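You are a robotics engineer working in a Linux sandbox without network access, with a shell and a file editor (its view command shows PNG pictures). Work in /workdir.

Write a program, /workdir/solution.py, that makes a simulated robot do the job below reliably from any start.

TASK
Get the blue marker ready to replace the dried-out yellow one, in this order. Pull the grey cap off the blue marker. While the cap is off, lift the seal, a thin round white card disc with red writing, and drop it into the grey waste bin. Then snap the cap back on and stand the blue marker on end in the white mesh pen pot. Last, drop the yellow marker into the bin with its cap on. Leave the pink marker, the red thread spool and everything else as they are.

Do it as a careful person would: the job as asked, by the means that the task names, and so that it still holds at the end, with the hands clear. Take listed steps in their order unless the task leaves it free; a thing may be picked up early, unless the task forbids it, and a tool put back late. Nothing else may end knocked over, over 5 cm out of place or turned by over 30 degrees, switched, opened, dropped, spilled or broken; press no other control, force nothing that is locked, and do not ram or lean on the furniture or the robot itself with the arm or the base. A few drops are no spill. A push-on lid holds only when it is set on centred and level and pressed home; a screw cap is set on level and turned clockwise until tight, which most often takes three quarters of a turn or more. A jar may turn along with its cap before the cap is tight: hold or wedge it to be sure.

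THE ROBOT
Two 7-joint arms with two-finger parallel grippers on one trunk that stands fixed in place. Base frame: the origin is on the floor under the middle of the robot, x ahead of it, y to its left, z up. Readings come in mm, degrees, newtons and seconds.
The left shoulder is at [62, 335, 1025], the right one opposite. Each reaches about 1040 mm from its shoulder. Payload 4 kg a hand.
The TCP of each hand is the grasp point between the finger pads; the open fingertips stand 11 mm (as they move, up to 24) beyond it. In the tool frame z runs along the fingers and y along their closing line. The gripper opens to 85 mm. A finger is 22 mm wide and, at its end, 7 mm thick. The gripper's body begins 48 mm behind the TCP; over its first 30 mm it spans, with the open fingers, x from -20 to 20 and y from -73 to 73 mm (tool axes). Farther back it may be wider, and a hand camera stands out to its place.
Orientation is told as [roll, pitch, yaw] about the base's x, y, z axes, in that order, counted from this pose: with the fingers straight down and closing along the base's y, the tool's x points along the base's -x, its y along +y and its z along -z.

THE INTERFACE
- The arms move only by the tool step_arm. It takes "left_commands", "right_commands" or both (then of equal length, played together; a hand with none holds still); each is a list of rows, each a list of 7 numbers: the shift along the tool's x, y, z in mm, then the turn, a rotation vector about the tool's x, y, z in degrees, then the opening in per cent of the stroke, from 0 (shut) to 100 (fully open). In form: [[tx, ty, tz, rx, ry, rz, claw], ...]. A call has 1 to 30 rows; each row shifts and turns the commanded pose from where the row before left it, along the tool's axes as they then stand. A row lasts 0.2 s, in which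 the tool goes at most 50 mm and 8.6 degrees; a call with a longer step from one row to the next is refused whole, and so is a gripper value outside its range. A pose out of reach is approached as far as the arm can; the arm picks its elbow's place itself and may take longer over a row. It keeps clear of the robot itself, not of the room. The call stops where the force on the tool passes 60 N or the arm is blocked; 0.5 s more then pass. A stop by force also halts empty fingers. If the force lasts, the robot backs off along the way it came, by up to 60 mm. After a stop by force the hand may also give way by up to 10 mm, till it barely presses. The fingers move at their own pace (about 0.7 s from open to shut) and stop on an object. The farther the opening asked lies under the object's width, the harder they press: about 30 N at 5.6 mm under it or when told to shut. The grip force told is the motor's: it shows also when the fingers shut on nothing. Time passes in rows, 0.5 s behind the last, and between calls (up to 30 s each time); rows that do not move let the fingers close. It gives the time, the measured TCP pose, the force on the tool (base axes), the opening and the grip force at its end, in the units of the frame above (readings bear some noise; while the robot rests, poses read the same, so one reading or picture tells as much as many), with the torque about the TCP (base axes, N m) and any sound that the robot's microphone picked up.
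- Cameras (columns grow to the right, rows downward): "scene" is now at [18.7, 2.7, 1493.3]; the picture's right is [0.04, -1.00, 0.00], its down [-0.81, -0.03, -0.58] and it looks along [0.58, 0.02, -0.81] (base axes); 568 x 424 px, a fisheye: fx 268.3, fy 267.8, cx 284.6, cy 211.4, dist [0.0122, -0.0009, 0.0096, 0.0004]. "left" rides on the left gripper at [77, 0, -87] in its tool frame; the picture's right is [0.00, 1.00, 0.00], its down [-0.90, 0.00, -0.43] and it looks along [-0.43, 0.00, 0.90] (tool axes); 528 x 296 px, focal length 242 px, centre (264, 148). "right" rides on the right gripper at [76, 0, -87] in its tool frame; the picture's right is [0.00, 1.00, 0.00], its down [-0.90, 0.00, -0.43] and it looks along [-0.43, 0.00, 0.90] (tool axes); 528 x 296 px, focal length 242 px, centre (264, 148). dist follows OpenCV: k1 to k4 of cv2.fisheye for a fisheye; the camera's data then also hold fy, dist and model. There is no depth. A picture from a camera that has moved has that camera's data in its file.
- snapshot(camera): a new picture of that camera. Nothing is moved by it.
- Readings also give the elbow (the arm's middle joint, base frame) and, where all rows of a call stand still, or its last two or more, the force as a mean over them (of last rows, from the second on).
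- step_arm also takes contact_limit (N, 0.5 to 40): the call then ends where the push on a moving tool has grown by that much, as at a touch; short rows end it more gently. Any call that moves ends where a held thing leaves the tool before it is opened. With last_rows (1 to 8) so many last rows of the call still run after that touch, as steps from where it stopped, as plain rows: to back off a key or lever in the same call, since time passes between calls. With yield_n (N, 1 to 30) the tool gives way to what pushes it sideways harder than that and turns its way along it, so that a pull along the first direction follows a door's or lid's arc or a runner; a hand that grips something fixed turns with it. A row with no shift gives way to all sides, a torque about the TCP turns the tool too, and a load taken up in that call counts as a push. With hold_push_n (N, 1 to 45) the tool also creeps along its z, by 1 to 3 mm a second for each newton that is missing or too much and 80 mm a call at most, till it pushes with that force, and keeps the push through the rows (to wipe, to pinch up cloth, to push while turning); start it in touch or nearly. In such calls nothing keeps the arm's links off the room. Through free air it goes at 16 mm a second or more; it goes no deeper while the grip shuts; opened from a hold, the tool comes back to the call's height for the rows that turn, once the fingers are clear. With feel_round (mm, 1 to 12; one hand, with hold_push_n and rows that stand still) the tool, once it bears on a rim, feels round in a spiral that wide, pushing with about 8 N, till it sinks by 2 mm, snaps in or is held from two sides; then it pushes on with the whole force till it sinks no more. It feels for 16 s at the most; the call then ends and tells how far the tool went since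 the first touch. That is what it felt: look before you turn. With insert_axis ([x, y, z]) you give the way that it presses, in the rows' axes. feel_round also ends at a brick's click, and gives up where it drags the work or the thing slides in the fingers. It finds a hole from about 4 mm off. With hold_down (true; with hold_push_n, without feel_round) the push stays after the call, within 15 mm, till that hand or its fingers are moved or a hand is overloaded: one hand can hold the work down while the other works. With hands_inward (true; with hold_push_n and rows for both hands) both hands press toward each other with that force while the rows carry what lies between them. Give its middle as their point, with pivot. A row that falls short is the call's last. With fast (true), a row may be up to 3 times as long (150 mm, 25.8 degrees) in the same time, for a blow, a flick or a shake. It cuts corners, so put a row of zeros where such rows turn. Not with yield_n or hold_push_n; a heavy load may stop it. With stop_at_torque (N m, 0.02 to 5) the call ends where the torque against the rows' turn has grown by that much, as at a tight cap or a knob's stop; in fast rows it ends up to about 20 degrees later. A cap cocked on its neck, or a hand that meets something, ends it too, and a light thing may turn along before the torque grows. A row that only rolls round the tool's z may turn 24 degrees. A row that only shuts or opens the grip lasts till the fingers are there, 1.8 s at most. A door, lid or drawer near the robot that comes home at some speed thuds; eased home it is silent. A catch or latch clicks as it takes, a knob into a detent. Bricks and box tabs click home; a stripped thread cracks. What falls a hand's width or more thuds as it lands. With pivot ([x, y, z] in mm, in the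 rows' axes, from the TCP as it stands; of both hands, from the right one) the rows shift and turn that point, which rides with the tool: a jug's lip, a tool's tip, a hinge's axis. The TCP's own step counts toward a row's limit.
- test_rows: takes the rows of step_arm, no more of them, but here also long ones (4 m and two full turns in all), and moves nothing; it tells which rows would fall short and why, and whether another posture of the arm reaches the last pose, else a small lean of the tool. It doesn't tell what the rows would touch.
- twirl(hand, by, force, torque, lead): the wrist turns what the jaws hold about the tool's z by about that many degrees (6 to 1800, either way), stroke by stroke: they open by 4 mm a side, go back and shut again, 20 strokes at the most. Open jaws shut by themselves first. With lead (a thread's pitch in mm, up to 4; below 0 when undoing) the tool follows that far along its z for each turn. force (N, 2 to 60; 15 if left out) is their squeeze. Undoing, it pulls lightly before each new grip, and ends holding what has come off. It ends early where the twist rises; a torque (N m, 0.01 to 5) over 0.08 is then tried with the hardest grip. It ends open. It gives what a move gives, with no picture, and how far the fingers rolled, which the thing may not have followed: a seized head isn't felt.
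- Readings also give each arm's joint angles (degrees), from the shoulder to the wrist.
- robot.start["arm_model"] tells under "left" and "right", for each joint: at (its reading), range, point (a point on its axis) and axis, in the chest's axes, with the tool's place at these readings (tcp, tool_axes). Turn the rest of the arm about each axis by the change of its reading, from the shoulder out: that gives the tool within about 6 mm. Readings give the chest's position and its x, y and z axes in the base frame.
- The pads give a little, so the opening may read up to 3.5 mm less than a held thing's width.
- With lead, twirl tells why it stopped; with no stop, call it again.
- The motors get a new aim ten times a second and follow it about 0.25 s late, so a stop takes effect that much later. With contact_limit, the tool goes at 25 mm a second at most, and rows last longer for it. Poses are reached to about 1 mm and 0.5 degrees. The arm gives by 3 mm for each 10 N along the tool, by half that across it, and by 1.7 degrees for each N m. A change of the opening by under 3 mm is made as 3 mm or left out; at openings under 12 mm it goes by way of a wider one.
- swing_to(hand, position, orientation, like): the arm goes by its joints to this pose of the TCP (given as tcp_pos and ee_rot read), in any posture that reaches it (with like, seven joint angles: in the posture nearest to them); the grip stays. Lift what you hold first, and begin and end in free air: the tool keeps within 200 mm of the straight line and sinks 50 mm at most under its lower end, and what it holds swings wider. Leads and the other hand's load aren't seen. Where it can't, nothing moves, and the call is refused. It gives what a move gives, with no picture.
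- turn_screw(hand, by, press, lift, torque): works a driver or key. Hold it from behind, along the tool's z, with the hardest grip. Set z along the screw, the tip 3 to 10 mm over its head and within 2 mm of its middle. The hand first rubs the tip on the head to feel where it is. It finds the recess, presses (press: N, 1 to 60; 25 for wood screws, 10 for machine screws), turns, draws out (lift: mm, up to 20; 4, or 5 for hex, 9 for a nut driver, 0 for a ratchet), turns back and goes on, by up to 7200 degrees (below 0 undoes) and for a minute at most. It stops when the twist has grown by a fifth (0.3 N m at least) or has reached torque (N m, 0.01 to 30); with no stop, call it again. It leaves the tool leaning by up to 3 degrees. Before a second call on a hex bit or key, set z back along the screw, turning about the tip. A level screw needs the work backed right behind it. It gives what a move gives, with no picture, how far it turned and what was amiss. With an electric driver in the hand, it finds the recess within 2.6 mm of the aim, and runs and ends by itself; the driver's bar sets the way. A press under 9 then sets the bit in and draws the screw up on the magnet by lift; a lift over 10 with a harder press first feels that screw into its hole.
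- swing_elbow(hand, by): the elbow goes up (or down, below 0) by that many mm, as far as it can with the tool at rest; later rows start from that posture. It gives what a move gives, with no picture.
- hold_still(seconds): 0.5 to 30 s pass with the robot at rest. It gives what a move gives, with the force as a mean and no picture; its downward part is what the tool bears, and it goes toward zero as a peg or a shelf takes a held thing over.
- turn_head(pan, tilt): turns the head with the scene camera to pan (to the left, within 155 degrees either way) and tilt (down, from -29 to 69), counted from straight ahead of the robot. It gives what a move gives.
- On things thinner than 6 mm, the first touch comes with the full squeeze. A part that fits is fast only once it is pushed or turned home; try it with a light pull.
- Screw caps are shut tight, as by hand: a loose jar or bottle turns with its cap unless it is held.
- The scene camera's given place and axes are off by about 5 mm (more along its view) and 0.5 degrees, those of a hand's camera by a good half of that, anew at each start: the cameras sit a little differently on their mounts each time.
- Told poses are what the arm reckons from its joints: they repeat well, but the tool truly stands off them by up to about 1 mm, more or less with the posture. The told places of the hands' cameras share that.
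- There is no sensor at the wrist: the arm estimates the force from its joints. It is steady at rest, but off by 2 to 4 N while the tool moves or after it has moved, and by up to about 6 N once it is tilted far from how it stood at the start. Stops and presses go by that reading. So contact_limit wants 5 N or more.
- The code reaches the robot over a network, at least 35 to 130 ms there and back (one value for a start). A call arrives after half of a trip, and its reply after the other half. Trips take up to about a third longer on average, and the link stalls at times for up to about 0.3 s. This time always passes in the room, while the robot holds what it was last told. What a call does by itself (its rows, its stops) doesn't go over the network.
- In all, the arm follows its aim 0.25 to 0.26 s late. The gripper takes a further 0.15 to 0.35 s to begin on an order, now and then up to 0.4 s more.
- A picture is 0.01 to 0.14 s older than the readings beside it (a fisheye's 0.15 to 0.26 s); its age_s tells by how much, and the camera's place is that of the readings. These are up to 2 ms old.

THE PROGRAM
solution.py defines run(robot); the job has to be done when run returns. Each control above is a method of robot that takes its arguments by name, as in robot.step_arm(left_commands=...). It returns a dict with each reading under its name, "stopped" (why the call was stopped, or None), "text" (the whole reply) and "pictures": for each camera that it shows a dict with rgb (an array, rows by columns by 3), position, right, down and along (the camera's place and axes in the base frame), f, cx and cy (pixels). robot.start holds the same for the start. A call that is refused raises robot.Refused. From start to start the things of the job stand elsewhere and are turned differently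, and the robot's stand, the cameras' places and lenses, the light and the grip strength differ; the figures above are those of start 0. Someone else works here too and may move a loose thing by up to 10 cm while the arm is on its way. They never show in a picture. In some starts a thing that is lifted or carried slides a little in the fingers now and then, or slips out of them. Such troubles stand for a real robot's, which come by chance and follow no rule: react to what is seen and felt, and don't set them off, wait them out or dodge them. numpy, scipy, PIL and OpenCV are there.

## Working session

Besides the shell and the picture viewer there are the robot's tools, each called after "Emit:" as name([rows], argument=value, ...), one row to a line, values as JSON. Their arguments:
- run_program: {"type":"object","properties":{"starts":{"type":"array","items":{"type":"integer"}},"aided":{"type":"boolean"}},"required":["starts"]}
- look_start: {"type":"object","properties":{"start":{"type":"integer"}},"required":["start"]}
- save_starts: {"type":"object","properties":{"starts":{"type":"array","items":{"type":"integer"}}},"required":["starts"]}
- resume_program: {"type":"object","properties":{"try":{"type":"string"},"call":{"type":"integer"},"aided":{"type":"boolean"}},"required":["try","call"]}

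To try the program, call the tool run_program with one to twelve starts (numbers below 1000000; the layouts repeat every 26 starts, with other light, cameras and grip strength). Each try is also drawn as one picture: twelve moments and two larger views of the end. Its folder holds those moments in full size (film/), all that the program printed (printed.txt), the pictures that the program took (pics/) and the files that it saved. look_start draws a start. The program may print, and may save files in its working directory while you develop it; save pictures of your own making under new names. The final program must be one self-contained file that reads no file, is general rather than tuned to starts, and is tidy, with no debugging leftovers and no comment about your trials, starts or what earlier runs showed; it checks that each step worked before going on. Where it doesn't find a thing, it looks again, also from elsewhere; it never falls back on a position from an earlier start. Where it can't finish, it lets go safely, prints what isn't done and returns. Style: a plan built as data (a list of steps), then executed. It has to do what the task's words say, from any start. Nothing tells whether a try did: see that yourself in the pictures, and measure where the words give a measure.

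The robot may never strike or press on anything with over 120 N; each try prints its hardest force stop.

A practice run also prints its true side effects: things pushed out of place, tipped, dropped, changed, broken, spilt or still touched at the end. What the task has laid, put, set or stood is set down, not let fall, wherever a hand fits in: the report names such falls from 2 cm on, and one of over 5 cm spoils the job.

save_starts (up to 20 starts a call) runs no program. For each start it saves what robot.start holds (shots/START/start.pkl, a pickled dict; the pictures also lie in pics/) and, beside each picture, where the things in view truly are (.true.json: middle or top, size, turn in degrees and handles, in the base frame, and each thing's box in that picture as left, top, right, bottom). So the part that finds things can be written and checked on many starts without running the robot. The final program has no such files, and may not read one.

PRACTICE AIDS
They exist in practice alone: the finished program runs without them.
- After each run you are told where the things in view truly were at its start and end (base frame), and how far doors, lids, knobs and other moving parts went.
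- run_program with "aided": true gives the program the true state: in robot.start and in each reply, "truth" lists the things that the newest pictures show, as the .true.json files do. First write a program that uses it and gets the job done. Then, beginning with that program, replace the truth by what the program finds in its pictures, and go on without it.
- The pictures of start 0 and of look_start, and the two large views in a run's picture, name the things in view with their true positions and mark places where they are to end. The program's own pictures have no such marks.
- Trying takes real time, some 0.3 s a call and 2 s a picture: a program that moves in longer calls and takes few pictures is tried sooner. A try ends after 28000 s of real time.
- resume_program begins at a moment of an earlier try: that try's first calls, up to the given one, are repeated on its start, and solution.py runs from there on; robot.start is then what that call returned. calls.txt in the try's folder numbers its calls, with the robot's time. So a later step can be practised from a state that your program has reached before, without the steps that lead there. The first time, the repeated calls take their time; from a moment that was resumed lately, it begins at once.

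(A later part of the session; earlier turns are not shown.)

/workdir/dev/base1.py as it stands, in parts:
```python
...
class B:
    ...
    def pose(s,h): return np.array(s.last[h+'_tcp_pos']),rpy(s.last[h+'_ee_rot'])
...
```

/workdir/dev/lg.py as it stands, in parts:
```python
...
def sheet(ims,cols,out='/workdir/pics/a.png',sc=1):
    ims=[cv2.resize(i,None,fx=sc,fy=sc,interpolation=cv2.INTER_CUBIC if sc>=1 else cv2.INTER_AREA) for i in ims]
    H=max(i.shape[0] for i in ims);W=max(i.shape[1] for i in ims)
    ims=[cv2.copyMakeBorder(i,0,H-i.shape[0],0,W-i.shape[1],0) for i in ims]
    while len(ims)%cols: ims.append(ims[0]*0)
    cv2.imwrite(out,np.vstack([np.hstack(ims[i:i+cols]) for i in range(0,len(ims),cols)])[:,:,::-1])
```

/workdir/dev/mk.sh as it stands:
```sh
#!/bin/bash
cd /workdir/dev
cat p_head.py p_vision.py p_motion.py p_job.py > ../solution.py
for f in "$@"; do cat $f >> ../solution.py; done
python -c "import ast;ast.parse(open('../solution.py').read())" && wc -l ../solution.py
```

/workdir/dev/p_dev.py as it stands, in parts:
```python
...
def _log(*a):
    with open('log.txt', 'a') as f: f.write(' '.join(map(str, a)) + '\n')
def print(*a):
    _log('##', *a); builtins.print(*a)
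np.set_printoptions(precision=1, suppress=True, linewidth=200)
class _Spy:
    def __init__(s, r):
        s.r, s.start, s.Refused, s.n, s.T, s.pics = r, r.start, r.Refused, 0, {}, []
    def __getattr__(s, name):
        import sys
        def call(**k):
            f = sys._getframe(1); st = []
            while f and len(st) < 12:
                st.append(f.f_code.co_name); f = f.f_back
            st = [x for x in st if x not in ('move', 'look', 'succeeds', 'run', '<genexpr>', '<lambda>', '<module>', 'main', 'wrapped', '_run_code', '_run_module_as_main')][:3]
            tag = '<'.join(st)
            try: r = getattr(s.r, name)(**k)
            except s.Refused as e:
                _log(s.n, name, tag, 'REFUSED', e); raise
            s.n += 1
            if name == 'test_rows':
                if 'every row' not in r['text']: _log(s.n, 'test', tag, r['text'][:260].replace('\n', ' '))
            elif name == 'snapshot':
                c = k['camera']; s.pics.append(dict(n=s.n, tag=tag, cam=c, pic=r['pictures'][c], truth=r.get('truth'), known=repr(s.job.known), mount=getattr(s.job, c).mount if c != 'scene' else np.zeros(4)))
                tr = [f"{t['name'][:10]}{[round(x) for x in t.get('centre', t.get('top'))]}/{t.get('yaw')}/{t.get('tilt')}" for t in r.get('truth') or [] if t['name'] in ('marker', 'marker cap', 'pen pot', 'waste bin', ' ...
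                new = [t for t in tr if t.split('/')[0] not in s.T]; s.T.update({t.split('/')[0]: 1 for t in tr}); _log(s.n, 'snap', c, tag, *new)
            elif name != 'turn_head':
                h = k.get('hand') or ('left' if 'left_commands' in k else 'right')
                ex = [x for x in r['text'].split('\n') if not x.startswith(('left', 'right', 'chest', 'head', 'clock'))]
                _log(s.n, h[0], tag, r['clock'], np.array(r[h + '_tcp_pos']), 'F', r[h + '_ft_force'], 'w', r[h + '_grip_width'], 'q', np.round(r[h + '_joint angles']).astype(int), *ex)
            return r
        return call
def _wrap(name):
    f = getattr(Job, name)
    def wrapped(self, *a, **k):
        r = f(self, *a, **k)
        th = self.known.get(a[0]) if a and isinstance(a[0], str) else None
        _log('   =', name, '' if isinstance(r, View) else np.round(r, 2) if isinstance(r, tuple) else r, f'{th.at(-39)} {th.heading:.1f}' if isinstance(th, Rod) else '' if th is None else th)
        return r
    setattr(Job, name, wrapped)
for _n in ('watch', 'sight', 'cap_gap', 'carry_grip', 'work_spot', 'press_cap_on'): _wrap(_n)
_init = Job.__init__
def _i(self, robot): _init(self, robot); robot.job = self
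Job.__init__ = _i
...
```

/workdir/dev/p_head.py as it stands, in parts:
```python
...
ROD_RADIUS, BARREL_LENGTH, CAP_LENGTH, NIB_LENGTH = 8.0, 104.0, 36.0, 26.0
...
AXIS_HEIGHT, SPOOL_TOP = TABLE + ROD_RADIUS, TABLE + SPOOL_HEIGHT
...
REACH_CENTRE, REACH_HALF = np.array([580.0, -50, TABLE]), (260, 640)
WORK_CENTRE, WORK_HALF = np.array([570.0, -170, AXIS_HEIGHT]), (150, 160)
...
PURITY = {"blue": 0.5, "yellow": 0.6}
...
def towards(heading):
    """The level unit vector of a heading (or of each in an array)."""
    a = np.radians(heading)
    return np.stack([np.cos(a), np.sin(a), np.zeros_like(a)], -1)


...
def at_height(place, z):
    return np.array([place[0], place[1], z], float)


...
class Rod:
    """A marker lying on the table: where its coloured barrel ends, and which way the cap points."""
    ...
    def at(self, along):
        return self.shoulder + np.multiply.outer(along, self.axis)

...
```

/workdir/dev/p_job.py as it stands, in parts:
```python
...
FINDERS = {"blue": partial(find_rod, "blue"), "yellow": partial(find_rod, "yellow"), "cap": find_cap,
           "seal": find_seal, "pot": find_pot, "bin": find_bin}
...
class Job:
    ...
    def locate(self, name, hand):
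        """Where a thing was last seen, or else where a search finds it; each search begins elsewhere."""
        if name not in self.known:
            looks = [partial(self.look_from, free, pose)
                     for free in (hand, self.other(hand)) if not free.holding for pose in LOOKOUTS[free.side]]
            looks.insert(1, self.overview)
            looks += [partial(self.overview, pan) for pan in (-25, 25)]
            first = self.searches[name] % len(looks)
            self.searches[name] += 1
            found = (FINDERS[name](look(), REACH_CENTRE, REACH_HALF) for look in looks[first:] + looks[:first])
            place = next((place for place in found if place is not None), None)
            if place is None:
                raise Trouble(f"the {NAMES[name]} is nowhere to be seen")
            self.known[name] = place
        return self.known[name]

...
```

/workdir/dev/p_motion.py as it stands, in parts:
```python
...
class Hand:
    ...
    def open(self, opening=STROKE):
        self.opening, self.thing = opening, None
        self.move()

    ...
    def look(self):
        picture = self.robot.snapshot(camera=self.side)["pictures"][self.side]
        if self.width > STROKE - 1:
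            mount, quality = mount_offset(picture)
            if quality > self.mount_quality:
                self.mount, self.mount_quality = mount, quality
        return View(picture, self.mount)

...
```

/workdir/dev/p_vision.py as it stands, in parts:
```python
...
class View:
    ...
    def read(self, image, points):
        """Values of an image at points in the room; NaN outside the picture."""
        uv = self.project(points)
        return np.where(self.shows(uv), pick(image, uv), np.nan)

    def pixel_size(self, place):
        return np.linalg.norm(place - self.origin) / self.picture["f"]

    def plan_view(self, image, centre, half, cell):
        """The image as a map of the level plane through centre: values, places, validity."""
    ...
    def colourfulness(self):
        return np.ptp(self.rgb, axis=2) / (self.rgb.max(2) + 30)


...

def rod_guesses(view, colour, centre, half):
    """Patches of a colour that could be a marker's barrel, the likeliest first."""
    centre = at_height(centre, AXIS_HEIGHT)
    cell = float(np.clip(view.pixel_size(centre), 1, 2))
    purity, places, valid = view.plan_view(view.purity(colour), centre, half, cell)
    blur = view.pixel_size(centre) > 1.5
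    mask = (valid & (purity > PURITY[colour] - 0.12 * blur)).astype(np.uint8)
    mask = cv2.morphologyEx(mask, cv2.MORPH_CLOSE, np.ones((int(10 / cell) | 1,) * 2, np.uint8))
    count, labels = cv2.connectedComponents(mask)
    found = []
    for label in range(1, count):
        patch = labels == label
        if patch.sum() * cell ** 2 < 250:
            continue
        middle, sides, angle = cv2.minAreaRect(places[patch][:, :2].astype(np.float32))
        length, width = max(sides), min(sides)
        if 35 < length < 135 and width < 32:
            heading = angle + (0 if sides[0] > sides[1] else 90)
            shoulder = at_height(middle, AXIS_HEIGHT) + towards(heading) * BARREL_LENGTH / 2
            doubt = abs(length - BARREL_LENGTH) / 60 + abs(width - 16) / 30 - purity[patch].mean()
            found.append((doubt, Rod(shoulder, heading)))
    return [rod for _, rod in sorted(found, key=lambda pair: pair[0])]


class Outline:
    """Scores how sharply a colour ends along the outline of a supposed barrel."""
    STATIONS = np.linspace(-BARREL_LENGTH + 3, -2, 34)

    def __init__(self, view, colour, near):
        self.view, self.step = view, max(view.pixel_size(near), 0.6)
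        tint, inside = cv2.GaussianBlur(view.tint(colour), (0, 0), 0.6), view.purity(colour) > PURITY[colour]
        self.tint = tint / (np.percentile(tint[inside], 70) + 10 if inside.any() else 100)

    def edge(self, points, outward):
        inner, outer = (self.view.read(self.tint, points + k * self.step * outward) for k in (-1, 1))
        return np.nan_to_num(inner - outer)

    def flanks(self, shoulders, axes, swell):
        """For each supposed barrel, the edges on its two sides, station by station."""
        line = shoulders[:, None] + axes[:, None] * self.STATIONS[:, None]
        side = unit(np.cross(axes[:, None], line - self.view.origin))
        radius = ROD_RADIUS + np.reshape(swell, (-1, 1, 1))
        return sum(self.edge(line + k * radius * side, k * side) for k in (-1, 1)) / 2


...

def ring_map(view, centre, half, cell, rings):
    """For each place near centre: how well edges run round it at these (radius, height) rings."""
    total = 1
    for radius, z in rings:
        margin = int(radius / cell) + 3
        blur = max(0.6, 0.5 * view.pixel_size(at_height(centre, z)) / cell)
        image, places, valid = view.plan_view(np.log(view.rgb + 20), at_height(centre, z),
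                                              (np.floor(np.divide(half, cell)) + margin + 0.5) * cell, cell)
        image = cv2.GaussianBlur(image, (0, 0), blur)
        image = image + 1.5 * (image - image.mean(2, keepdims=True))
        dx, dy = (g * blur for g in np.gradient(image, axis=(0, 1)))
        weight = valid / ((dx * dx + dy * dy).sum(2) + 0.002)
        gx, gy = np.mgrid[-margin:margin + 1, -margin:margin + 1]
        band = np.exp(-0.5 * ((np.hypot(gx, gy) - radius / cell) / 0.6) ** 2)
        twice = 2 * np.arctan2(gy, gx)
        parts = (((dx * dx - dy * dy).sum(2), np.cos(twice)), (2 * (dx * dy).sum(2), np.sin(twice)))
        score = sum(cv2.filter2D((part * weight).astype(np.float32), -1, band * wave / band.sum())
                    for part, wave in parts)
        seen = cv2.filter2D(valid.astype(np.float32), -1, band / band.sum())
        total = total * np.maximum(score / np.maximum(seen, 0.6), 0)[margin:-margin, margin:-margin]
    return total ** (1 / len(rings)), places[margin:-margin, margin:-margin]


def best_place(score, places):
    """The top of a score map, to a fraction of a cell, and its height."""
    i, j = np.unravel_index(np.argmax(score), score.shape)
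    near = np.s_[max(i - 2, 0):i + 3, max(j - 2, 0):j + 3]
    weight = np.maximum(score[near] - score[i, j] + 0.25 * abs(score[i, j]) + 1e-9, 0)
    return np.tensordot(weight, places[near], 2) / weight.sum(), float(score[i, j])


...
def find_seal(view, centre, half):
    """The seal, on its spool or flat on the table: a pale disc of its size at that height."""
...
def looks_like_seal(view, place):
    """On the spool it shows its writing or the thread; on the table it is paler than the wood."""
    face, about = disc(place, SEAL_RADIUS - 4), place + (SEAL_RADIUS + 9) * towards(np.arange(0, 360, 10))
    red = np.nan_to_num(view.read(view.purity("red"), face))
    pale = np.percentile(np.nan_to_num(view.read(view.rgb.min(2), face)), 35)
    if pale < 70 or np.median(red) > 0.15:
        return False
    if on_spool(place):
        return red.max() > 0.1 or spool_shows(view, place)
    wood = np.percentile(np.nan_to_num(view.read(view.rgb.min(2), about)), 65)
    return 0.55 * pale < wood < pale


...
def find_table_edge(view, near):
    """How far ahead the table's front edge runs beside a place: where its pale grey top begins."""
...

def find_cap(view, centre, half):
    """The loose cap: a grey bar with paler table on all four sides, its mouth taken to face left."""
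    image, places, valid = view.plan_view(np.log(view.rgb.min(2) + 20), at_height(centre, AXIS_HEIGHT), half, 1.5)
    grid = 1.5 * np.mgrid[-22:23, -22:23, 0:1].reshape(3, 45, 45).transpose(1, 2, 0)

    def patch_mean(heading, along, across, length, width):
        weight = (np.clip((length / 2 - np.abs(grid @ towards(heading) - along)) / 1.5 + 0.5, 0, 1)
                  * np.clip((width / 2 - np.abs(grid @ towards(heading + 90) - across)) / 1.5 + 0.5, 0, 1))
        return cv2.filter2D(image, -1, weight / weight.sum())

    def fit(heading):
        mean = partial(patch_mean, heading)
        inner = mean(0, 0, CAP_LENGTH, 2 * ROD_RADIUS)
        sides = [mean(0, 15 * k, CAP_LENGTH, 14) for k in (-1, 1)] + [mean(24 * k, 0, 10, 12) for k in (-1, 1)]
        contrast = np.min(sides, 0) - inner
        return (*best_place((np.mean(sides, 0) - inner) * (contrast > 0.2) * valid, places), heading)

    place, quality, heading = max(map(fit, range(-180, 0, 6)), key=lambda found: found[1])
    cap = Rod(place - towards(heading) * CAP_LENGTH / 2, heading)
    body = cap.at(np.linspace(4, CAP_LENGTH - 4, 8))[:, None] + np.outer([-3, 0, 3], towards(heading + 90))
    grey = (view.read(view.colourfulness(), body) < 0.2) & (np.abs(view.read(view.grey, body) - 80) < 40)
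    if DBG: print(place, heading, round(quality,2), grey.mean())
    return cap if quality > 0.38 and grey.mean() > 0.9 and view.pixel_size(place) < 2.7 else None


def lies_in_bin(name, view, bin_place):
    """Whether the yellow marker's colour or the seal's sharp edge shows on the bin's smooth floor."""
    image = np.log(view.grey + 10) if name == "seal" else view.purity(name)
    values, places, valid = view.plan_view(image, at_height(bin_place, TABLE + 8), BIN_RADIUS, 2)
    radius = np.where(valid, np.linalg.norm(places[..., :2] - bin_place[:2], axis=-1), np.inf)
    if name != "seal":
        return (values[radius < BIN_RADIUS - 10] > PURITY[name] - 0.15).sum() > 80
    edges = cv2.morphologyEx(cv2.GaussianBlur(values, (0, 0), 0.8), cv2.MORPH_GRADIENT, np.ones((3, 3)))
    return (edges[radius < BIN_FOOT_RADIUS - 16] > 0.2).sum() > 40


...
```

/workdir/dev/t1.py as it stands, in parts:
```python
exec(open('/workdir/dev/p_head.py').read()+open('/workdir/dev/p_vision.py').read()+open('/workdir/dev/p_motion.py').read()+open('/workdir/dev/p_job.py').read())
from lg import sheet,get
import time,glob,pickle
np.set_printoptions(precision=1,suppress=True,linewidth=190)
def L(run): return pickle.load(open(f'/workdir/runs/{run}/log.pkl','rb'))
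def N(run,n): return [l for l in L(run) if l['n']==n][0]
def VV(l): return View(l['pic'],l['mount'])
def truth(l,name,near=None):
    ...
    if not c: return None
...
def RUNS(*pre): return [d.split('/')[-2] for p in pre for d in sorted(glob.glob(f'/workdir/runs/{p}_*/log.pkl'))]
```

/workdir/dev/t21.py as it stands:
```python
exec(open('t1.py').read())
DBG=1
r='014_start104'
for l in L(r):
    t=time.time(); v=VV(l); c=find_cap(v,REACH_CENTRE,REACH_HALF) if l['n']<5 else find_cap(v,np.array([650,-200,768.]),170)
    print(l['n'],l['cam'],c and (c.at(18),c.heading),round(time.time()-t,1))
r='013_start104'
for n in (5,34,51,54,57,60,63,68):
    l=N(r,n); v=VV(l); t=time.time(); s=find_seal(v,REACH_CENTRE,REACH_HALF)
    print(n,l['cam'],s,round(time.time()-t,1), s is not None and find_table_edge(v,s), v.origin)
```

```bash
cd /workdir/dev && python - <<'E'
s=open('p_vision.py').read()
a,b=s.index('def find_cap('),s.index('def lies_in_bin(')
s=s[:a]+'''def find_cap(view, centre, half):
    """The loose cap: a grey bar with paler table on all four sides, its mouth taken to face left."""
    grey = (view.colourfulness() < 0.2) & (np.abs(view.grey - 78) < 36)
    layers = np.dstack([np.log(view.rgb.min(2) + 20), grey])
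    image, places, valid = view.plan_view(layers, at_height(centre, AXIS_HEIGHT), half, 1.5)
    grid = 1.5 * np.mgrid[-22:23, -22:23, 0:1].reshape(3, 45, 45).transpose(1, 2, 0)

    def box_mean(heading, along, across, length, width):
        weight = (np.clip((length / 2 - np.abs(grid @ towards(heading) - along)) / 1.5 + 0.5, 0, 1)
                  * np.clip((width / 2 - np.abs(grid @ towards(heading + 90) - across)) / 1.5 + 0.5, 0, 1))
        return np.moveaxis(cv2.filter2D(image, -1, weight / weight.sum()), 2, 0)

    def fit(heading):
        shade, greyness = box_mean(heading, 0, 0, CAP_LENGTH, 2 * ROD_RADIUS - 1)
        boxes = [(0, 15 * k, CAP_LENGTH, 14) for k in (-1, 1)] + [(24 * k, 0, 10, 12) for k in (-1, 1)]
        contrasts = np.array([box_mean(heading, *box)[0] - shade for box in boxes])
        return (*best_place(contrasts.mean(0) * (valid & (greyness > 0.85) & (contrasts.min(0) > 0.2)), places), heading)

    place, quality, heading = max(map(fit, range(-180, 0, 6)), key=lambda found: found[1])
    if DBG: print(place, heading, round(quality,2))
    if quality < 0.38 or view.pixel_size(place) > 2.7:
        return None
    return Rod(place - towards(heading) * CAP_LENGTH / 2, heading)


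'''+s[b:]
s=s.replace('''    wood = np.percentile(np.nan_to_num(view.read(view.rgb.min(2), about)), 65)
    return 0.55 * pale < wood < pale''','''    wood = np.nan_to_num(view.read(view.rgb.min(2), about))
    if DBG: print('   ', place, round(pale), np.percentile(wood, [15, 35, 50, 65, 85, 95]))
    return 0.55 * pale < np.percentile(wood, 65) and np.percentile(wood, 85) < pale''')
open('p_vision.py','w').write(s)
E
python t21.py
```

```text
[ 322.  -687.5  768. ] -180 -0.0
1 right None 4.8
[666.4 502.9 768. ] -120 0.28
3 scene None 5.2
[ 650.8 -260.7  768. ] -114 0.34
6 right None 1.7
[ 482. -368.  768.] -180 -0.0
8 right None 1.6
5 left [648.   -5.8 803. ] 0.4 468.27778971060206 [ 408.6  273.9 1305.7]
34 left [649.9 -10.3 803. ] 0.3 485.6020457975137 [ 626.3 -101.2  966.9]
51 left None 0.3 False [ 590.8  222.  1215.4]
54 scene None 0.3 False [  18.1    0.1 1492.5]
    [572.8 149.1 760. ] 229 [150.2 165.6 173.  181.2 189.8 196.8]
57 left [572.8 149.1 760. ] 0.4 468.06741033011326 [ 406.4  271.4 1306.8]
    [574.3 148.3 760. ] 219 [132.7 155.2 168.5 174.6 184.3 192. ]
60 left [574.3 148.3 760. ] 0.4 470.5740784623671 [ 522.7  -42.  1229.2]
    [838.7  -4.3 760. ] 120 [ 24.9  28.   54.   95.8 110.  122.5]
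63 left [838.7  -4.3 760. ] 0.4 None [ 543.3 -185.4 1161.9]
68 scene None 0.4 False [  11.1  -31.4 1492.5]
```

```bash
cd /workdir/dev && cat > t22.py <<'E'
exec(open('t1.py').read())
ims=[]
for n in (1,6,8):
    v=VV(N('014_start104',n)); im,pl,va=v.plan_view(v.rgb,np.array([650,-259,768.]),(45,45),0.3)
    ims.append(np.clip(im,0,255).astype(np.uint8))
    print(v.read(v.grey,np.array([650,-259,768.])+np.outer(np.arange(-20,21,2),[1,0,0])).round().astype(int))
    print(v.read(v.grey,np.array([650,-259,768.])+np.outer(np.arange(-30,31,3),[0,1,0])).round().astype(int))
sheet(ims,3)
E
python t22.py
```

```text
[125 133 142 147 150 148 132  83  85  98 101 100 101 100  97 102 142 143 124  87  53]
[164 161 158 153 135  85 106 107 103 103 101  99 102 101 103 102  99 134 160 155 144]
[121 129 132 135 135 121  87  89 100  98  98  72  70  56  59 126 134 133 116  53  47]
[159 157 152 143 124  77 100 100  99  99  98  98  97  96  96  96  97 130 146 145 144]
[ 89  96 103 105 106 101  89  89  97  95  96  70  66  53  49  86 134 138 114  40  46]
[109 112 111 109 103  89  91  93  95  95  96  95  95  95  95  96  95 121 137 143 136]
```

View /workdir/pics/a.png

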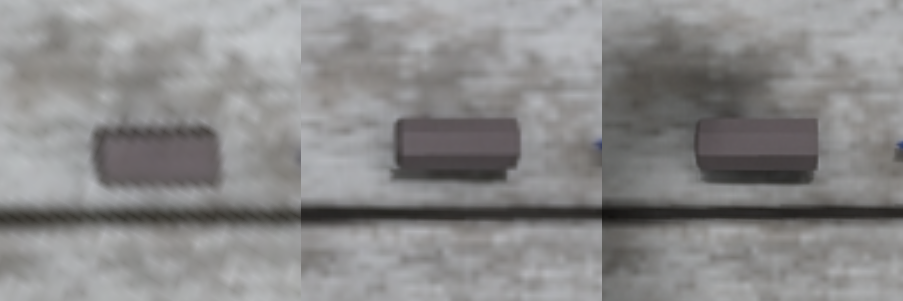

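```bash
cd /workdir/dev && cat > t22.py <<'E'
exec(open('t1.py').read())
ims=[]
for r in RUNS('011','012','013'):
    for l in L(r):
        if l['cam']=='right' and l['tag'].startswith(('watch<take<uncap','survey')):
            v=VV(l); m=truth(L(r)[0],'marker',np.array([600,-200,768.]))
            if m is None or m[1]>-50: continue
            c=m+[0,-57,0]
            rr,g,b=np.moveaxis(cv2.GaussianBlur(v.rgb,(0,0),1),-1,0); mg=((rr+b)/2-g)/(v.grey+10)*100
            cap=v.read(mg,c+np.mgrid[-4:5:2,-12:13:3,0:1].reshape(3,-1).T)
            tb=np.r_[v.read(mg,c+np.mgrid[-80:-15:3,-40:41:3,0:1].reshape(3,-1).T),v.read(mg,c+np.mgrid[15:60:3,-40:41:3,0:1].reshape(3,-1).T)]
            gr=v.read(v.grey,c+np.mgrid[-4:5:2,-12:13:3,0:1].reshape(3,-1).T)
            if l['tag'].startswith('survey'): print(r[4:],end=' ')
            print('|',np.nanpercentile(cap,[10,50]),np.nanpercentile(tb,[50,98]),int(np.nanmedian(gr)),end='' if l['tag'].startswith('survey') else '\n')
E
python t22.py 2>&1 | cut -c1-130 | head -40
```

```text
start0 | [4.2 5.5] [-0.1  0.7] 99| [4.1 4.9] [-0.1  2.4] 92
start10 | [4.2 5. ] [0.1 0.7] 96| [4.3 5. ] [0.  1.9] 94
start2 | [4.1 5. ] [-0.1  0.7] 106| [4.4 5.1] [-0.2  2.2] 94
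start20 | [4.  4.9] [-0.1  0.4] 100| [0.1 1.7] [ 0.2 17.3] 78
start24 | [3.8 4.6] [-0.1  0.3] 101| [-0.9  0.2] [0.2 5.2] 30
start25 | [3.7 4.6] [-0.1  0.4] 104| [0.4 1.3] [-0.2  4.4] 35
start3 | [4.4 5. ] [0.3 0.5] 101| [-0.4  0. ] [-0.2 11.1] 40
start9 | [4.  4.6] [-0.1  0.4] 98| [-0.3  1.2] [-0.3  9.4] 69
start12 | [1.  3.4] [0.2 1.5] 98| [3.6 4.5] [-0.1  2.2] 90
start13 | [1.2 3.9] [0.2 0.9] 97| [4.2 4.7] [-0.1  2.2] 88
start14 | [4.4 4.9] [0.3 0.9] 102| [3.5 4.4] [-0.4  1.4] 91
start15 | [3.8 4.8] [-0.2  0.7] 99| [3.8 4.6] [-0.4  2.5] 90
start16 | [2.7 4. ] [0.2 0.8] 95| [3.8 4.6] [-0.2  1.8] 91
start17 | [2.1 4. ] [0.  0.8] 97| [3.3 4.5] [-0.3  2.7] 90
start18 | [2.9 4.5] [-0.1  0.2] 95| [4.  4.5] [-0.3  1.4] 87
start19 | [3.1 4.6] [0.1 0.7] 100| [4.6 5.2] [0.2 2.6] 95
start2 | [4.1 5.1] [-0.1  0.8] 106| [-0.7 -0.2] [-0.1  5.4] 128
start21 | [3.6 4.7] [0.  0.4] 104| [3.7 4.4] [-0.4  1.1] 93
start22 | [4.1 4.9] [0.1 0.5] 99| [4.3 4.8] [-0.1  1.5] 94
start23 | [1.3 3.7] [-0.2  0.2] 95| [-1.  -0.5] [-0.3  4.9] 43
start100 | [2.7 4.3] [0.2 1. ] 98| [4.1 4.5] [-0.1  1.4] 93
start101 | [1.9 4.2] [-0.3  0.2] 105| [-0.3  1.2] [-0.3  8.8] 71
start102 | [3.8 5. ] [0.1 0.4] 94| [-0.6 -0.1] [0.1 5. ] 126
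start103 | [2.1 4.4] [-0.2  0.2] 94| [-0.8  0.6] [-0.2  2. ] 50
start104 | [3.7 4.7] [0.1 0.4] 98| [3.9 4.5] [-0.2  1.5] 91
start105 | [3.4 4.6] [0.  0.4] 101| [4.7 5. ] [0.  2.1] 92
start106 | [1.6 4.4] [0.6 1.5] 103| [-1.3 -0.2] [0.1 5.3] 115
start107 | [3.4 4.7] [0.3 0.6] 97| [-0.7 -0.1] [-0.4 12.9] 42
start108 | [4.  4.9] [-0.1  0.3] 104| [4.8 5.1] [0.1 2.1] 96
start109 | [4.  4.6] [-0.1  0.1] 100| [4.3 4.7] [-0.2  1.7] 93
start110 | [3.4 4.6] [0.  0.6] 93| [4.4 4.9] [0.  2.2] 89
start111 | [3.7 4.7] [-0.   0.4] 98| [4.7 5.2] [0.3 2.3] 89
```

```bash
cd /workdir/dev && python - <<'E'
s=open('p_vision.py').read()
a,b=s.index('def find_cap('),s.index('def lies_in_bin(')
s=s[:a]+s[b:]
a,b=s.index('def rod_guesses('),s.index('class Outline')
s=s[:a]+'''def bars(view, image, least, centre, half, bridge):
    """Patches just over the table where an image passes a value, gaps bridged: middle, size, heading, mean."""
    centre = at_height(centre, AXIS_HEIGHT)
    cell = float(np.clip(view.pixel_size(centre), 1, 2))
    values, places, valid = view.plan_view(image, centre, half, cell)
    mask = (valid & (values > least)).astype(np.uint8)
    mask = cv2.morphologyEx(mask, cv2.MORPH_CLOSE, np.ones((int(bridge / cell) | 1,) * 2, np.uint8))
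    _, labels, stats, _ = cv2.connectedComponentsWithStats(mask)
    for label in 1 + np.flatnonzero(stats[1:, cv2.CC_STAT_AREA] * cell ** 2 > 250):
        patch = labels == label
        middle, sides, angle = cv2.minAreaRect(places[patch][:, :2].astype(np.float32))
        heading = angle + (0 if sides[0] > sides[1] else 90)
        yield at_height(middle, AXIS_HEIGHT), max(sides), min(sides), heading, values[patch].mean()


def rod_guesses(view, colour, centre, half):
    """Patches of a colour that could be a marker's barrel, the likeliest first."""
    least = PURITY[colour] - 0.12 * (view.pixel_size(centre) > 1.5)
    found = [(abs(length - BARREL_LENGTH) / 60 + abs(width - 16) / 30 - purity,
              Rod(middle + towards(heading) * BARREL_LENGTH / 2, heading))
             for middle, length, width, heading, purity in bars(view, view.purity(colour), least, centre, half, 10)
             if 35 < length < 135 and width < 32]
    return [rod for _, rod in sorted(found, key=lambda pair: pair[0])]


'''+s[b:]
a=s.index('def ring_map(')
s=s[:a]+'''def find_cap(view, centre, half):
    """The loose cap: a mauve grey bar of its size with no barrel at either end. Its mouth is taken to face left."""
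    rgb = cv2.GaussianBlur(view.rgb, (0, 0), 0.8)
    mauve = rgb @ np.float32([0.5, -1, 0.5]) / (rgb.mean(2) + 10)
    mauve *= (view.colourfulness() < 0.14) & (np.abs(view.grey - 85) < 45)
    for middle, length, width, heading, hue in bars(view, mauve, 0.024, centre, half, 3):
        heading = heading % 180 - 180
        beyond = middle + np.outer([-36, -32, -28, 28, 32, 36], towards(heading))
        alone = (view.read(view.colourfulness(), beyond) < 0.3).sum() > 4
        if DBG and 25 < length < 55 and width < 25: print('  cap?', middle, round(length), round(width), round(heading), round(hue * 100, 1), alone)
        if alone and hue < 0.065 and abs(length - CAP_LENGTH - 2) < 7 and abs(width - 15) < 5:
            return Rod(middle - towards(heading) * CAP_LENGTH / 2, heading)
    return None


'''+s[a:]
s=s.replace("return 0.55 * pale < np.percentile(wood, 65) and np.percentile(wood, 85) < pale","return 0.55 * pale < np.percentile(wood, 65) and np.percentile(wood, 85) < 0.94 * pale")
s=s.replace("    if DBG: print('   ', place, round(pale), np.percentile(wood, [15, 35, 50, 65, 85, 95]))\n","")
open('p_vision.py','w').write(s)
E
python t21.py | head -12
cat > t23.py <<'E'
exec(open('t1.py').read()); DBG=0
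from multiprocessing import Pool
def one(r):
    out=[]; T=L(r)[0]; S=truth(T,'round greeting topper')
    for l in L(r):
        if not l['tag'].startswith(('survey','overview<survey','bin_yellow','views','watch<take','sight')): continue
        v=VV(l); c=find_cap(v,REACH_CENTRE,REACH_HALF)
        if c: out.append(f"{r} {l['n']} {l['cam']} {l['tag']} CAP {c.at(18)}")
        s=find_seal(v,REACH_CENTRE,REACH_HALF)
        if s is not None and (S is None or np.linalg.norm(s-S)>10): out.append(f"{r} {l['n']} {l['cam']} {l['tag']} SEAL {s} {S}")
        if s is None and (l['tag'].startswith('sight<pinch') or l['tag']=='survey' and l['cam']=='left'): out.append(f"{r} {l['n']} {l['tag']} no seal")
    return out
with Pool(8) as p:
    for o in p.map(one,RUNS('011','012','013')): 
        for x in o: print(x)
E
nproc; time python t23.py | cut -c1-150 | head -50
```

```text
  cap? [632.  34. 768.] 36 12 -90 4.0 False
  cap? [ 652. -256.  768.] 32 12 -90 3.9 True
1 right (array([ 652., -256.,  768.]), -90.0) 0.1
  cap? [820. 424. 768.] 29 11 -153 2.7 True
3 scene None 0.2
  cap? [ 534.  -332.7  768. ] 51 16 -116 2.6 True
  cap? [ 647.8 -256.8  768. ] 36 15 -90 4.5 True
6 right (array([ 647.8, -256.8,  768. ]), -90.0) 0.1
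  cap? [ 648.5 -257.5  768. ] 35 15 -90 4.5 True
8 right (array([ 648.5, -257.5,  768. ]), -90.0) 0.1
5 left [648.   -5.8 803. ] 0.3 468.27778971060206 [ 408.6  273.9 1305.7]
34 left [649.9 -10.3 803. ] 0.3 485.6020457975137 [ 626.3 -101.2  966.9]
2
011_start0 5 left survey CAP [663.8 171.1 768. ]
011_start0 11 left watch<take<uncap CAP [ 651.8 -209.3  768. ]
011_start0 13 left watch<take<uncap CAP [ 650.5 -210.   768. ]
011_start0 19 right watch<take<uncap CAP [ 650.8 -209.   768. ]
011_start0 32 left sight<pinch_seal<bin_seal CAP [631.  33. 768.]
011_start0 41 left sight<hover_over_bin<drop_into_bin CAP [399. 405. 768.]
011_start0 48 left watch<take<recap CAP [ 449.7 -129.3  768. ]
011_start0 104 left sight<hover_over_bin<is_binned CAP [581.7 343.6 768. ]
011_start0 104 left sight<hover_over_bin<is_binned SEAL [594.3 295.3 803. ] [650. -10. 803.]
011_start0 111 left watch<take<bin_yellow CAP [631.  32. 768.]
011_start0 119 left sight<hover_over_bin<drop_into_bin CAP [635.2 432.7 768. ]
011_start0 119 left sight<hover_over_bin<drop_into_bin SEAL [594.  295.2 803. ] [650. -10. 803.]
011_start10 5 left survey CAP [571. 107. 768.]
011_start10 6 right survey CAP [ 602.2 -261.3  768. ]
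011_start10 8 scene overview<survey CAP [656.1 329.2 768. ]
011_start10 11 left watch<take<uncap CAP [ 600.8 -258.9  768. ]
011_start10 13 left watch<take<uncap CAP [ 601.5 -259.5  768. ]
011_start10 32 left sight<pinch_seal<bin_seal CAP [581. -16. 768.]
011_start10 101 left watch<take<bin_yellow CAP [581.5 -18.  768. ]
011_start10 109 left sight<hover_over_bin<drop_into_bin SEAL [533.5 282.5 803. ] [600. -60. 803.]
011_start2 5 left survey CAP [ 554.8 -161.   768. ]
011_start2 6 right survey CAP [ 547. -157.  768.]
011_start2 8 scene overview<survey CAP [490.8 479.6 768. ]
011_start2 13 left watch<take<uncap CAP [ 550.5 -161.   768. ]
011_start2 19 right watch<take<uncap CAP [ 551.  -159.5  768. ]
011_start2 41 left sight<hover_over_bin<drop_into_bin CAP [338.6 564.9 768. ]
011_start2 48 left watch<take<recap CAP [670.6 -45.2 768. ]
011_start2 93 right watch<take<stand_in_pot CAP [ 551.2 -160.4  768. ]
011_start2 113 right watch<take<stand_in_pot CAP [ 551.2 -159.8  768. ]
011_start2 133 right watch<take<stand_in_pot CAP [ 551.3 -159.   768. ]
011_start2 135 right watch<take<stand_in_pot CAP [ 550.3 -160.2  768. ]
011_start20 5 left survey CAP [582.  76. 768.]
011_start20 6 right survey CAP [ 598. -161.  768.]
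011_start20 14 left watch<take<make_room CAP [ 601.5 -157.1  768. ]
011_start20 31 left watch<take<uncap CAP [ 526.7 -156.1  768. ]
011_start20 33 left watch<take<uncap CAP [ 526.  -157.5  768. ]
011_start20 39 right watch<take<uncap CAP [ 448.4 -164.2  768. ]
011_start20 52 left sight<pinch_seal<bin_seal CAP [579.9  83.4 768. ]
011_start20 61 left sight<hover_over_bin<drop_into_bin CAP [362.2 486.1 768. ]
011_start20 113 left watch<take<bin_yellow CAP [579.8  80.7 768. ]
011_start20 121 left sight<hover_over_bin<drop_into_bin CAP [476.5 557.9 768. ]
011_start20 121 left sight<hover_over_bin<drop_into_bin SEAL [553.4 395.4 803. ] [600.  40. 803.]
011_start24 5 left survey CAP [ 595.3 -161.5  768. ]
011_start24 6 right survey CAP [ 599. -158.  768.]
011_start24 8 scene overview<survey CAP [725.6 585.1 768. ]
011_start24 16 left watch<take<make_room CAP [ 599.6 -159.8  768. ]
011_start24 18 left watch<take<make_room CAP [ 601.  -158.5  768. ]
011_start24 33 left watch<take<uncap CAP [ 659.7 -151.6  768. ]
011_start24 41 right watch<take<uncap CAP [ 658.5 -155.   768. ]
011_start24 54 left sight<pinch_seal<bin_seal CAP [580.   82.5 768. ]
real	1m54.275s
user	3m35.660s
sys	0m8.731s
```

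```bash
cd /workdir/dev && python - <<'E'
s=open('p_vision.py').read()
a,b=s.index('    for middle, length, width, heading, hue in bars(view, mauve'),s.index('def ring_map(')
s=s[:a]+'''    for middle, length, width, heading, hue in bars(view, mauve, 0.024, centre, half, 3):
        heading = heading % 180 - 180
        cap = Rod(middle - towards(heading) * CAP_LENGTH / 2, heading)
        beyond = cap.at(np.array([-12, -9, -6, CAP_LENGTH + 6, CAP_LENGTH + 9, CAP_LENGTH + 12]))
        alone = (view.read(view.colourfulness(), beyond) < 0.25).all()
        if alone and 0.035 < hue < 0.06 and abs(length - CAP_LENGTH - 1) < 7 and abs(width - 15) < 4.5:
            return cap
    return None


'''+s[b:]
open('p_vision.py','w').write(s)
E
sed -i 's/with Pool(8)/with Pool(2)/; s/if not l\[.tag.\].startswith((.*)): continue/if not l["tag"].startswith(("survey","overview<survey","bin_yellow","views","watch<take<uncap","watch<take<recap","sight<pinch")): continue/' t23.py; python t21.py | head -4;  time python t23.py | cut -c1-150 | head -40
```

```text
1 right (array([ 652., -256.,  768.]), -90.0) 0.1
3 scene None 0.2
6 right (array([ 647.8, -256.8,  768. ]), -90.0) 0.1
8 right (array([ 648.5, -257.5,  768. ]), -90.0) 0.1
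011_start10 8 scene overview<survey CAP [766.6 115.  768. ]
011_start10 32 left sight<pinch_seal<bin_seal CAP [735.2 110.  768. ]
011_start2 8 scene overview<survey CAP [676.7 209.5 768. ]
011_start20 5 left survey CAP [735.9 222.2 768. ]
011_start20 8 scene overview<survey CAP [741.4 208.6 768. ]
011_start24 5 left survey CAP [ 595.3 -161.5  768. ]
011_start3 8 scene overview<survey CAP [733.6 175.4 768. ]
012_start12 8 scene overview<survey CAP [736.3 206.4 768. ]
012_start16 5 left survey SEAL [600.2 -48.5 803. ] [600. -60. 803.]
012_start17 5 survey no seal
012_start18 6 right survey CAP [ 824.5 -344.7  768. ]
012_start18 8 scene overview<survey CAP [685.  156.2 768. ]
012_start18 13 left watch<take<uncap CAP [ 549.8 -206.9  768. ]
012_start18 52 left watch<take<recap CAP [ 553.3 -250.5  768. ]
012_start19 8 scene overview<survey CAP [727.3 162.5 768. ]
012_start19 97 left bin_yellow SEAL [541.2 297.7 803. ] [600. -10. 803.]
012_start2 5 left survey CAP [ 554.7 -159.3  768. ]
012_start2 8 scene overview<survey CAP [677.  209.6 768. ]
012_start21 8 scene overview<survey CAP [779.8 152.3 768. ]
012_start21 97 left bin_yellow SEAL [646.8 294.4 760. ] [650. -10. 803.]
012_start22 8 scene overview<survey CAP [798.8 161.4 768. ]
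012_start22 97 left bin_yellow SEAL [546.  295.7 803. ] [650. -10. 803.]
012_start23 8 scene overview<survey CAP [734.7 163.5 768. ]
013_start100 8 scene overview<survey CAP [825. 171. 768.]
013_start101 8 scene overview<survey CAP [720.2 169.4 768. ]
013_start101 56 left sight<pinch_seal<bin_seal CAP [734.5 158.8 768. ]
013_start102 5 left survey CAP [ 599. -164.  768.]
013_start102 8 scene overview<survey CAP [729.3 210.7 768. ]
013_start102 43 right watch<take<uncap CAP [ 659.5 -136.5  768. ]
013_start102 117 left bin_yellow SEAL [768.5 427.6 803. ] [600.  40. 803.]
013_start104 57 left views<locate<pinch_seal SEAL [572.8 149.1 760. ] [650. -10. 803.]
013_start104 60 left views<locate<pinch_seal SEAL [574.3 148.3 760. ] [650. -10. 803.]
013_start104 63 left views<locate<pinch_seal SEAL [838.7  -4.3 760. ] [650. -10. 803.]
013_start105 6 right survey CAP [ 824. -345.  768.]
013_start105 100 left bin_yellow SEAL [475.1 357.1 803. ] [550. -10. 803.]
013_start106 5 left survey CAP [ 555. -160.  768.]
013_start106 33 left watch<take<uncap SEAL [557.8  51.4 760. ] [550.  40. 803.]
013_start107 35 left watch<take<uncap CAP [ 543.  -201.3  768. ]
013_start107 56 left sight<pinch_seal<bin_seal CAP [735.7 158.9 768. ]
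013_start109 8 scene overview<survey CAP [ 826.6 -333.2  768. ]
real	1m16.932s
user	2m26.445s
sys	0m4.382s
```

```bash
cd /workdir/dev && python - <<'E'
def sub(path, old, new):
    s = open(path).read()
    assert s.count(old) == 1, (path, old[:60], s.count(old))
    open(path, 'w').write(s.replace(old, new))
sub('p_vision.py','''    return 0.55 * pale < np.percentile(wood, 65) and np.percentile(wood, 85) < 0.94 * pale''',
'''    plain = np.nan_to_num(view.read(view.rgb[..., 0], face))
    return np.percentile(wood, 85) < 0.94 * pale and np.percentile(plain, 15) > 0.8 * np.percentile(plain, 85)''')
sub('p_job.py','''            found = (FINDERS[name](look(), REACH_CENTRE, REACH_HALF) for look in looks[first:] + looks[:first])''',
'''            region = (WORK_CENTRE, np.add(WORK_HALF, (40, 100))) if name == "cap" else (REACH_CENTRE, REACH_HALF)
            found = (FINDERS[name](look(), *region) for look in looks[first:] + looks[:first])''')
sub('p_dev.py','''            try: r = getattr(s.r, name)(**k)
''','''            try: r = _inject(s, name, k, tag)
''')
sub('p_dev.py','''class _Spy:''','''FAULTS = []
def _inject(s, name, k, tag):
    f = s.fault
    if f and name == 'step_arm' and f[0] == 'drop':
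        side = 'left' if 'left_commands' in k else 'right'; rows = k[side + '_commands']; hand = getattr(s.job, side)
        if hand.holding == f[1] and hand.pose.place[2] + (40 if 'travel' in tag or 'pinch' in tag else 0) > hand.picked_up_at.place[2] + 20 and any(rows[0][:6]):
            if len(rows) <= f[2]: f[2] -= len(rows)
            else:
                n = f[2]; s.fault = s.more.pop() if s.more else None
                rows = [list(r) for r in rows[:n + 3]] + [[0.0] * 7]
                for r in rows[n:]: r[6] = 12 if f[1] == 'seal' else 35
                s.r.step_arm(**{side + '_commands': rows}); s.n += 1
                r = dict(s.r.step_arm(**{side + '_commands': [[0.0] * 7]})); r['stopped'] = 'INJECTED: the held thing left the tool'
                return r
    return getattr(s.r, name)(**k)
class _Spy:''')
sub('p_dev.py','''r.Refused, 0, {}, []
''','''r.Refused, 0, {}, []
        s.rng = np.random.default_rng(int(sum(p['rgb'].sum() for p in r.start.get('pictures', {}).values())))
        s.fault, s.more = FAULTS[s.rng.integers(len(FAULTS))](s.rng) if FAULTS else None, []
        if s.fault: print('FAULT', s.fault)
''')
sub('p_dev.py',"for _n in ('watch', 'sight', 'cap_gap', 'carry_grip', 'work_spot', 'press_cap_on'): _wrap(_n)","for _n in ('watch', 'sight', 'locate', 'cap_gap', 'carry_grip', 'work_spot', 'press_cap_on', 'is_potted', 'is_binned', 'slide_seal'): _wrap(_n)")
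sub('p_dev.py',"'' if isinstance(r, View) else","'' if isinstance(r, View) or name == 'locate' else")
sub('p_dev.py',"        r = f(self, *a, **k)\n","        had = name == 'locate' and a[0] in self.known\n        r = f(self, *a, **k)\n        if had: return r\n")
sub('p_dev.py',"def _i(self, robot):","_fte = find_table_edge\ndef find_table_edge(*a):\n    r = _fte(*a); _log('   = edge', r); return r\ndef _i(self, robot):")
E
python t21.py | tail -4
cat > f_seal.py <<'E'
FAULTS = [lambda g: ['drop', 'seal', int(g.integers(1, 22))]]
E
./mk.sh p_dev.py
```

```text
57 left [572.8 149.1 760. ] 0.4 468.06741033011326 [ 406.4  271.4 1306.8]
60 left [574.3 148.3 760. ] 0.4 470.5740784623671 [ 522.7  -42.  1229.2]
63 left [838.7  -4.3 760. ] 0.4 None [ 543.3 -185.4 1161.9]
68 scene None 0.3 False [  11.1  -31.4 1492.5]
1339 ../solution.py
```

Emit:
run_program(starts=[104], aided=true)

```text
start 104: the program ran to its end; ended at 309 s after 261 calls; force stops 0; side effects: none; picture: runs/015_start104/film.png
truly, at the start (base frame, mm): marker middle [650.0, -152.0, 768.0], turned -90.0 degrees; round greeting topper middle [650.0, -10.0, 803.0], turned -90.0 degrees; pen pot top [545.0, -432.0, 764.0], turned -119.0 degrees; marker middle [630.0, 88.0, 768.0], turned -90.0 degrees
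truly, at the end (base frame, mm): marker middle [651.0, -152.0, 768.0], turned -90.0 degrees; round greeting topper middle [587.0, 172.0, 760.0], turned -60.0 degrees; pen pot top [545.0, -432.0, 764.0], turned -119.0 degrees; marker middle [619.0, 83.0, 768.0], turned -72.0 degrees; waste bin middle [610.0, 300.0, 895.0], turned -90.0 degrees; pen pot middle [545.0, -432.0, 809.0], turned -119.0 degrees
truly, parts that move: gift box lip turns from 0 (shut) to 36 (open) degrees: -0 at the start, -0 to -0 on the way, -0 at the end; tapered flap turns from 90 (shut) to -2 (open) degrees: -2 at the start, -2 to -2 on the way, -2 at the end; gift box side turns from 0 (shut) to 10 (open) degrees: 0 at the start, 0 to 0 on the way, 0 at the end; square flap turns from 90 (shut) to 6 (open) degrees: 6 at the start, 6 to 6 on the way, 6 at the end; rhinestone pack end turns from -30 (shut) to 30 (open) degrees: 16.5 at the start, 16.5 to 16.5 on the way, 16.5 at the end; gift box lip turns from 0 (shut) to 36 (open) degrees: -0 at the start, -0 to -0 on the way, -0 at the end; gift box lip turns from 0 (shut) to 36 (open) degrees: -0 at the start, -0 to -0 on the way, -0 at the end
Could not drop the seal into the bin: stopped in row 11 (left hand): the held thing left the tool; the commanded pose is now the measured one.
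Could not drop the seal into the bin: the seal is not where it was.
Could not drop the seal into the bin: the seal is not where it was.
Could not drop the seal into the bin: the seal is not where it was.
Could not drop the seal into the bin: the seal is not where it was.
Not done: drop the seal into the bin; snap the cap back on; stand the blue marker in the pen pot; drop the yellow marker into the bin.
```

```bash
cd /workdir/dev && grep -n "snap\|= \|##" ../runs/015_start104/log.txt | sed -n '18,60p' | cut -c1-170; cat > t20.py <<'E'
exec(open('t1.py').read())
r='015_start104'
ls=[l for l in L(r) if l['n']>48 and l['cam']=='left'][:6]
print([(l['n'],l['tag']) for l in ls])
sheet([l['pic']['rgb'] for l in ls],3,sc=0.9)
E
python t20.py
```

```text
31:26 snap right watch<cap_gap<pull_cap
32:   = watch  [ 649.3 -151.   768. ] -90.3
33:   = cap_gap [23.  -0.3 -0.1] 
36:29 snap right watch<pull_cap<uncap marker cap[649, -259, 768]/138.0/90
37:   = watch  [ 649.5 -151.5  768. ] -90.3
41:   = is_binned False [648.3  -9.7 803. ]
43:35 snap left sight<look_at_seal<free_seal
44:   = sight  [650.3 -10.5 803. ]
46:38 snap left pinch_seal<bin_seal
52:## Could not drop the seal into the bin: stopped in row 11 (left hand): the held thing left the tool; the commanded pose is now the measured one.
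59:53 snap left sight<hover_over_bin<is_binned round gree[676, 143, 760]/-68.0/180
60:   = sight  [ 609.9  297.9 1030. ]
61:   = is_binned False 
62:55 snap scene overview<locate<sight
64:58 snap left look_from<locate<sight marker cap[649, -260, 768]/117.0/90
67:   = locate  [675.2 141.9 760. ]
69:65 snap left sight<look_at_seal<free_seal
70:   = sight  [675.7 142.5 760. ]
71:   = edge 472.4924452062603
78:   = slide_seal None 
80:77 snap left sight<look_at_seal<free_seal round gree[587, 172, 760]/-60.0/180 marker[619, 83, 768]/-72.0/90 marker cap[636, 29, 768]/-72.0/90
82:80 snap left look_from<locate<sight
86:86 snap left look_from<locate<sight
89:91 snap scene overview<locate<sight
90:93 snap scene overview<locate<sight
91:94 snap left look_from<locate<sight
92:   = locate  [586.  170.9 760. ]
94:98 snap left sight<look_at_seal<free_seal
96:101 snap left look_from<locate<sight
99:106 snap scene overview<locate<sight
100:108 snap scene overview<locate<sight
101:109 snap left look_from<locate<sight
102:   = locate  [586.1 170.8 760. ]
104:113 snap left sight<look_at_seal<free_seal
105:## Could not drop the seal into the bin: the seal is not where it was.
110:120 snap left sight<hover_over_bin<is_binned
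111:   = sight  [ 610.   297.4 1030. ]
112:   = is_binned False 
113:122 snap scene overview<locate<sight
114:124 snap scene overview<locate<sight
116:127 snap left look_from<locate<sight
117:   = locate  [585.8 171.  760. ]
119:131 snap left sight<look_at_seal<free_seal
[(53, 'sight<hover_over_bin<is_binned'), (58, 'look_from<locate<sight'), (65, 'sight<look_at_seal<free_seal'), (77, 'sight<look_at_seal<free_seal'), (80, 'look_from<locate<sight'), (86, 'look_from<locate<sight')]
```

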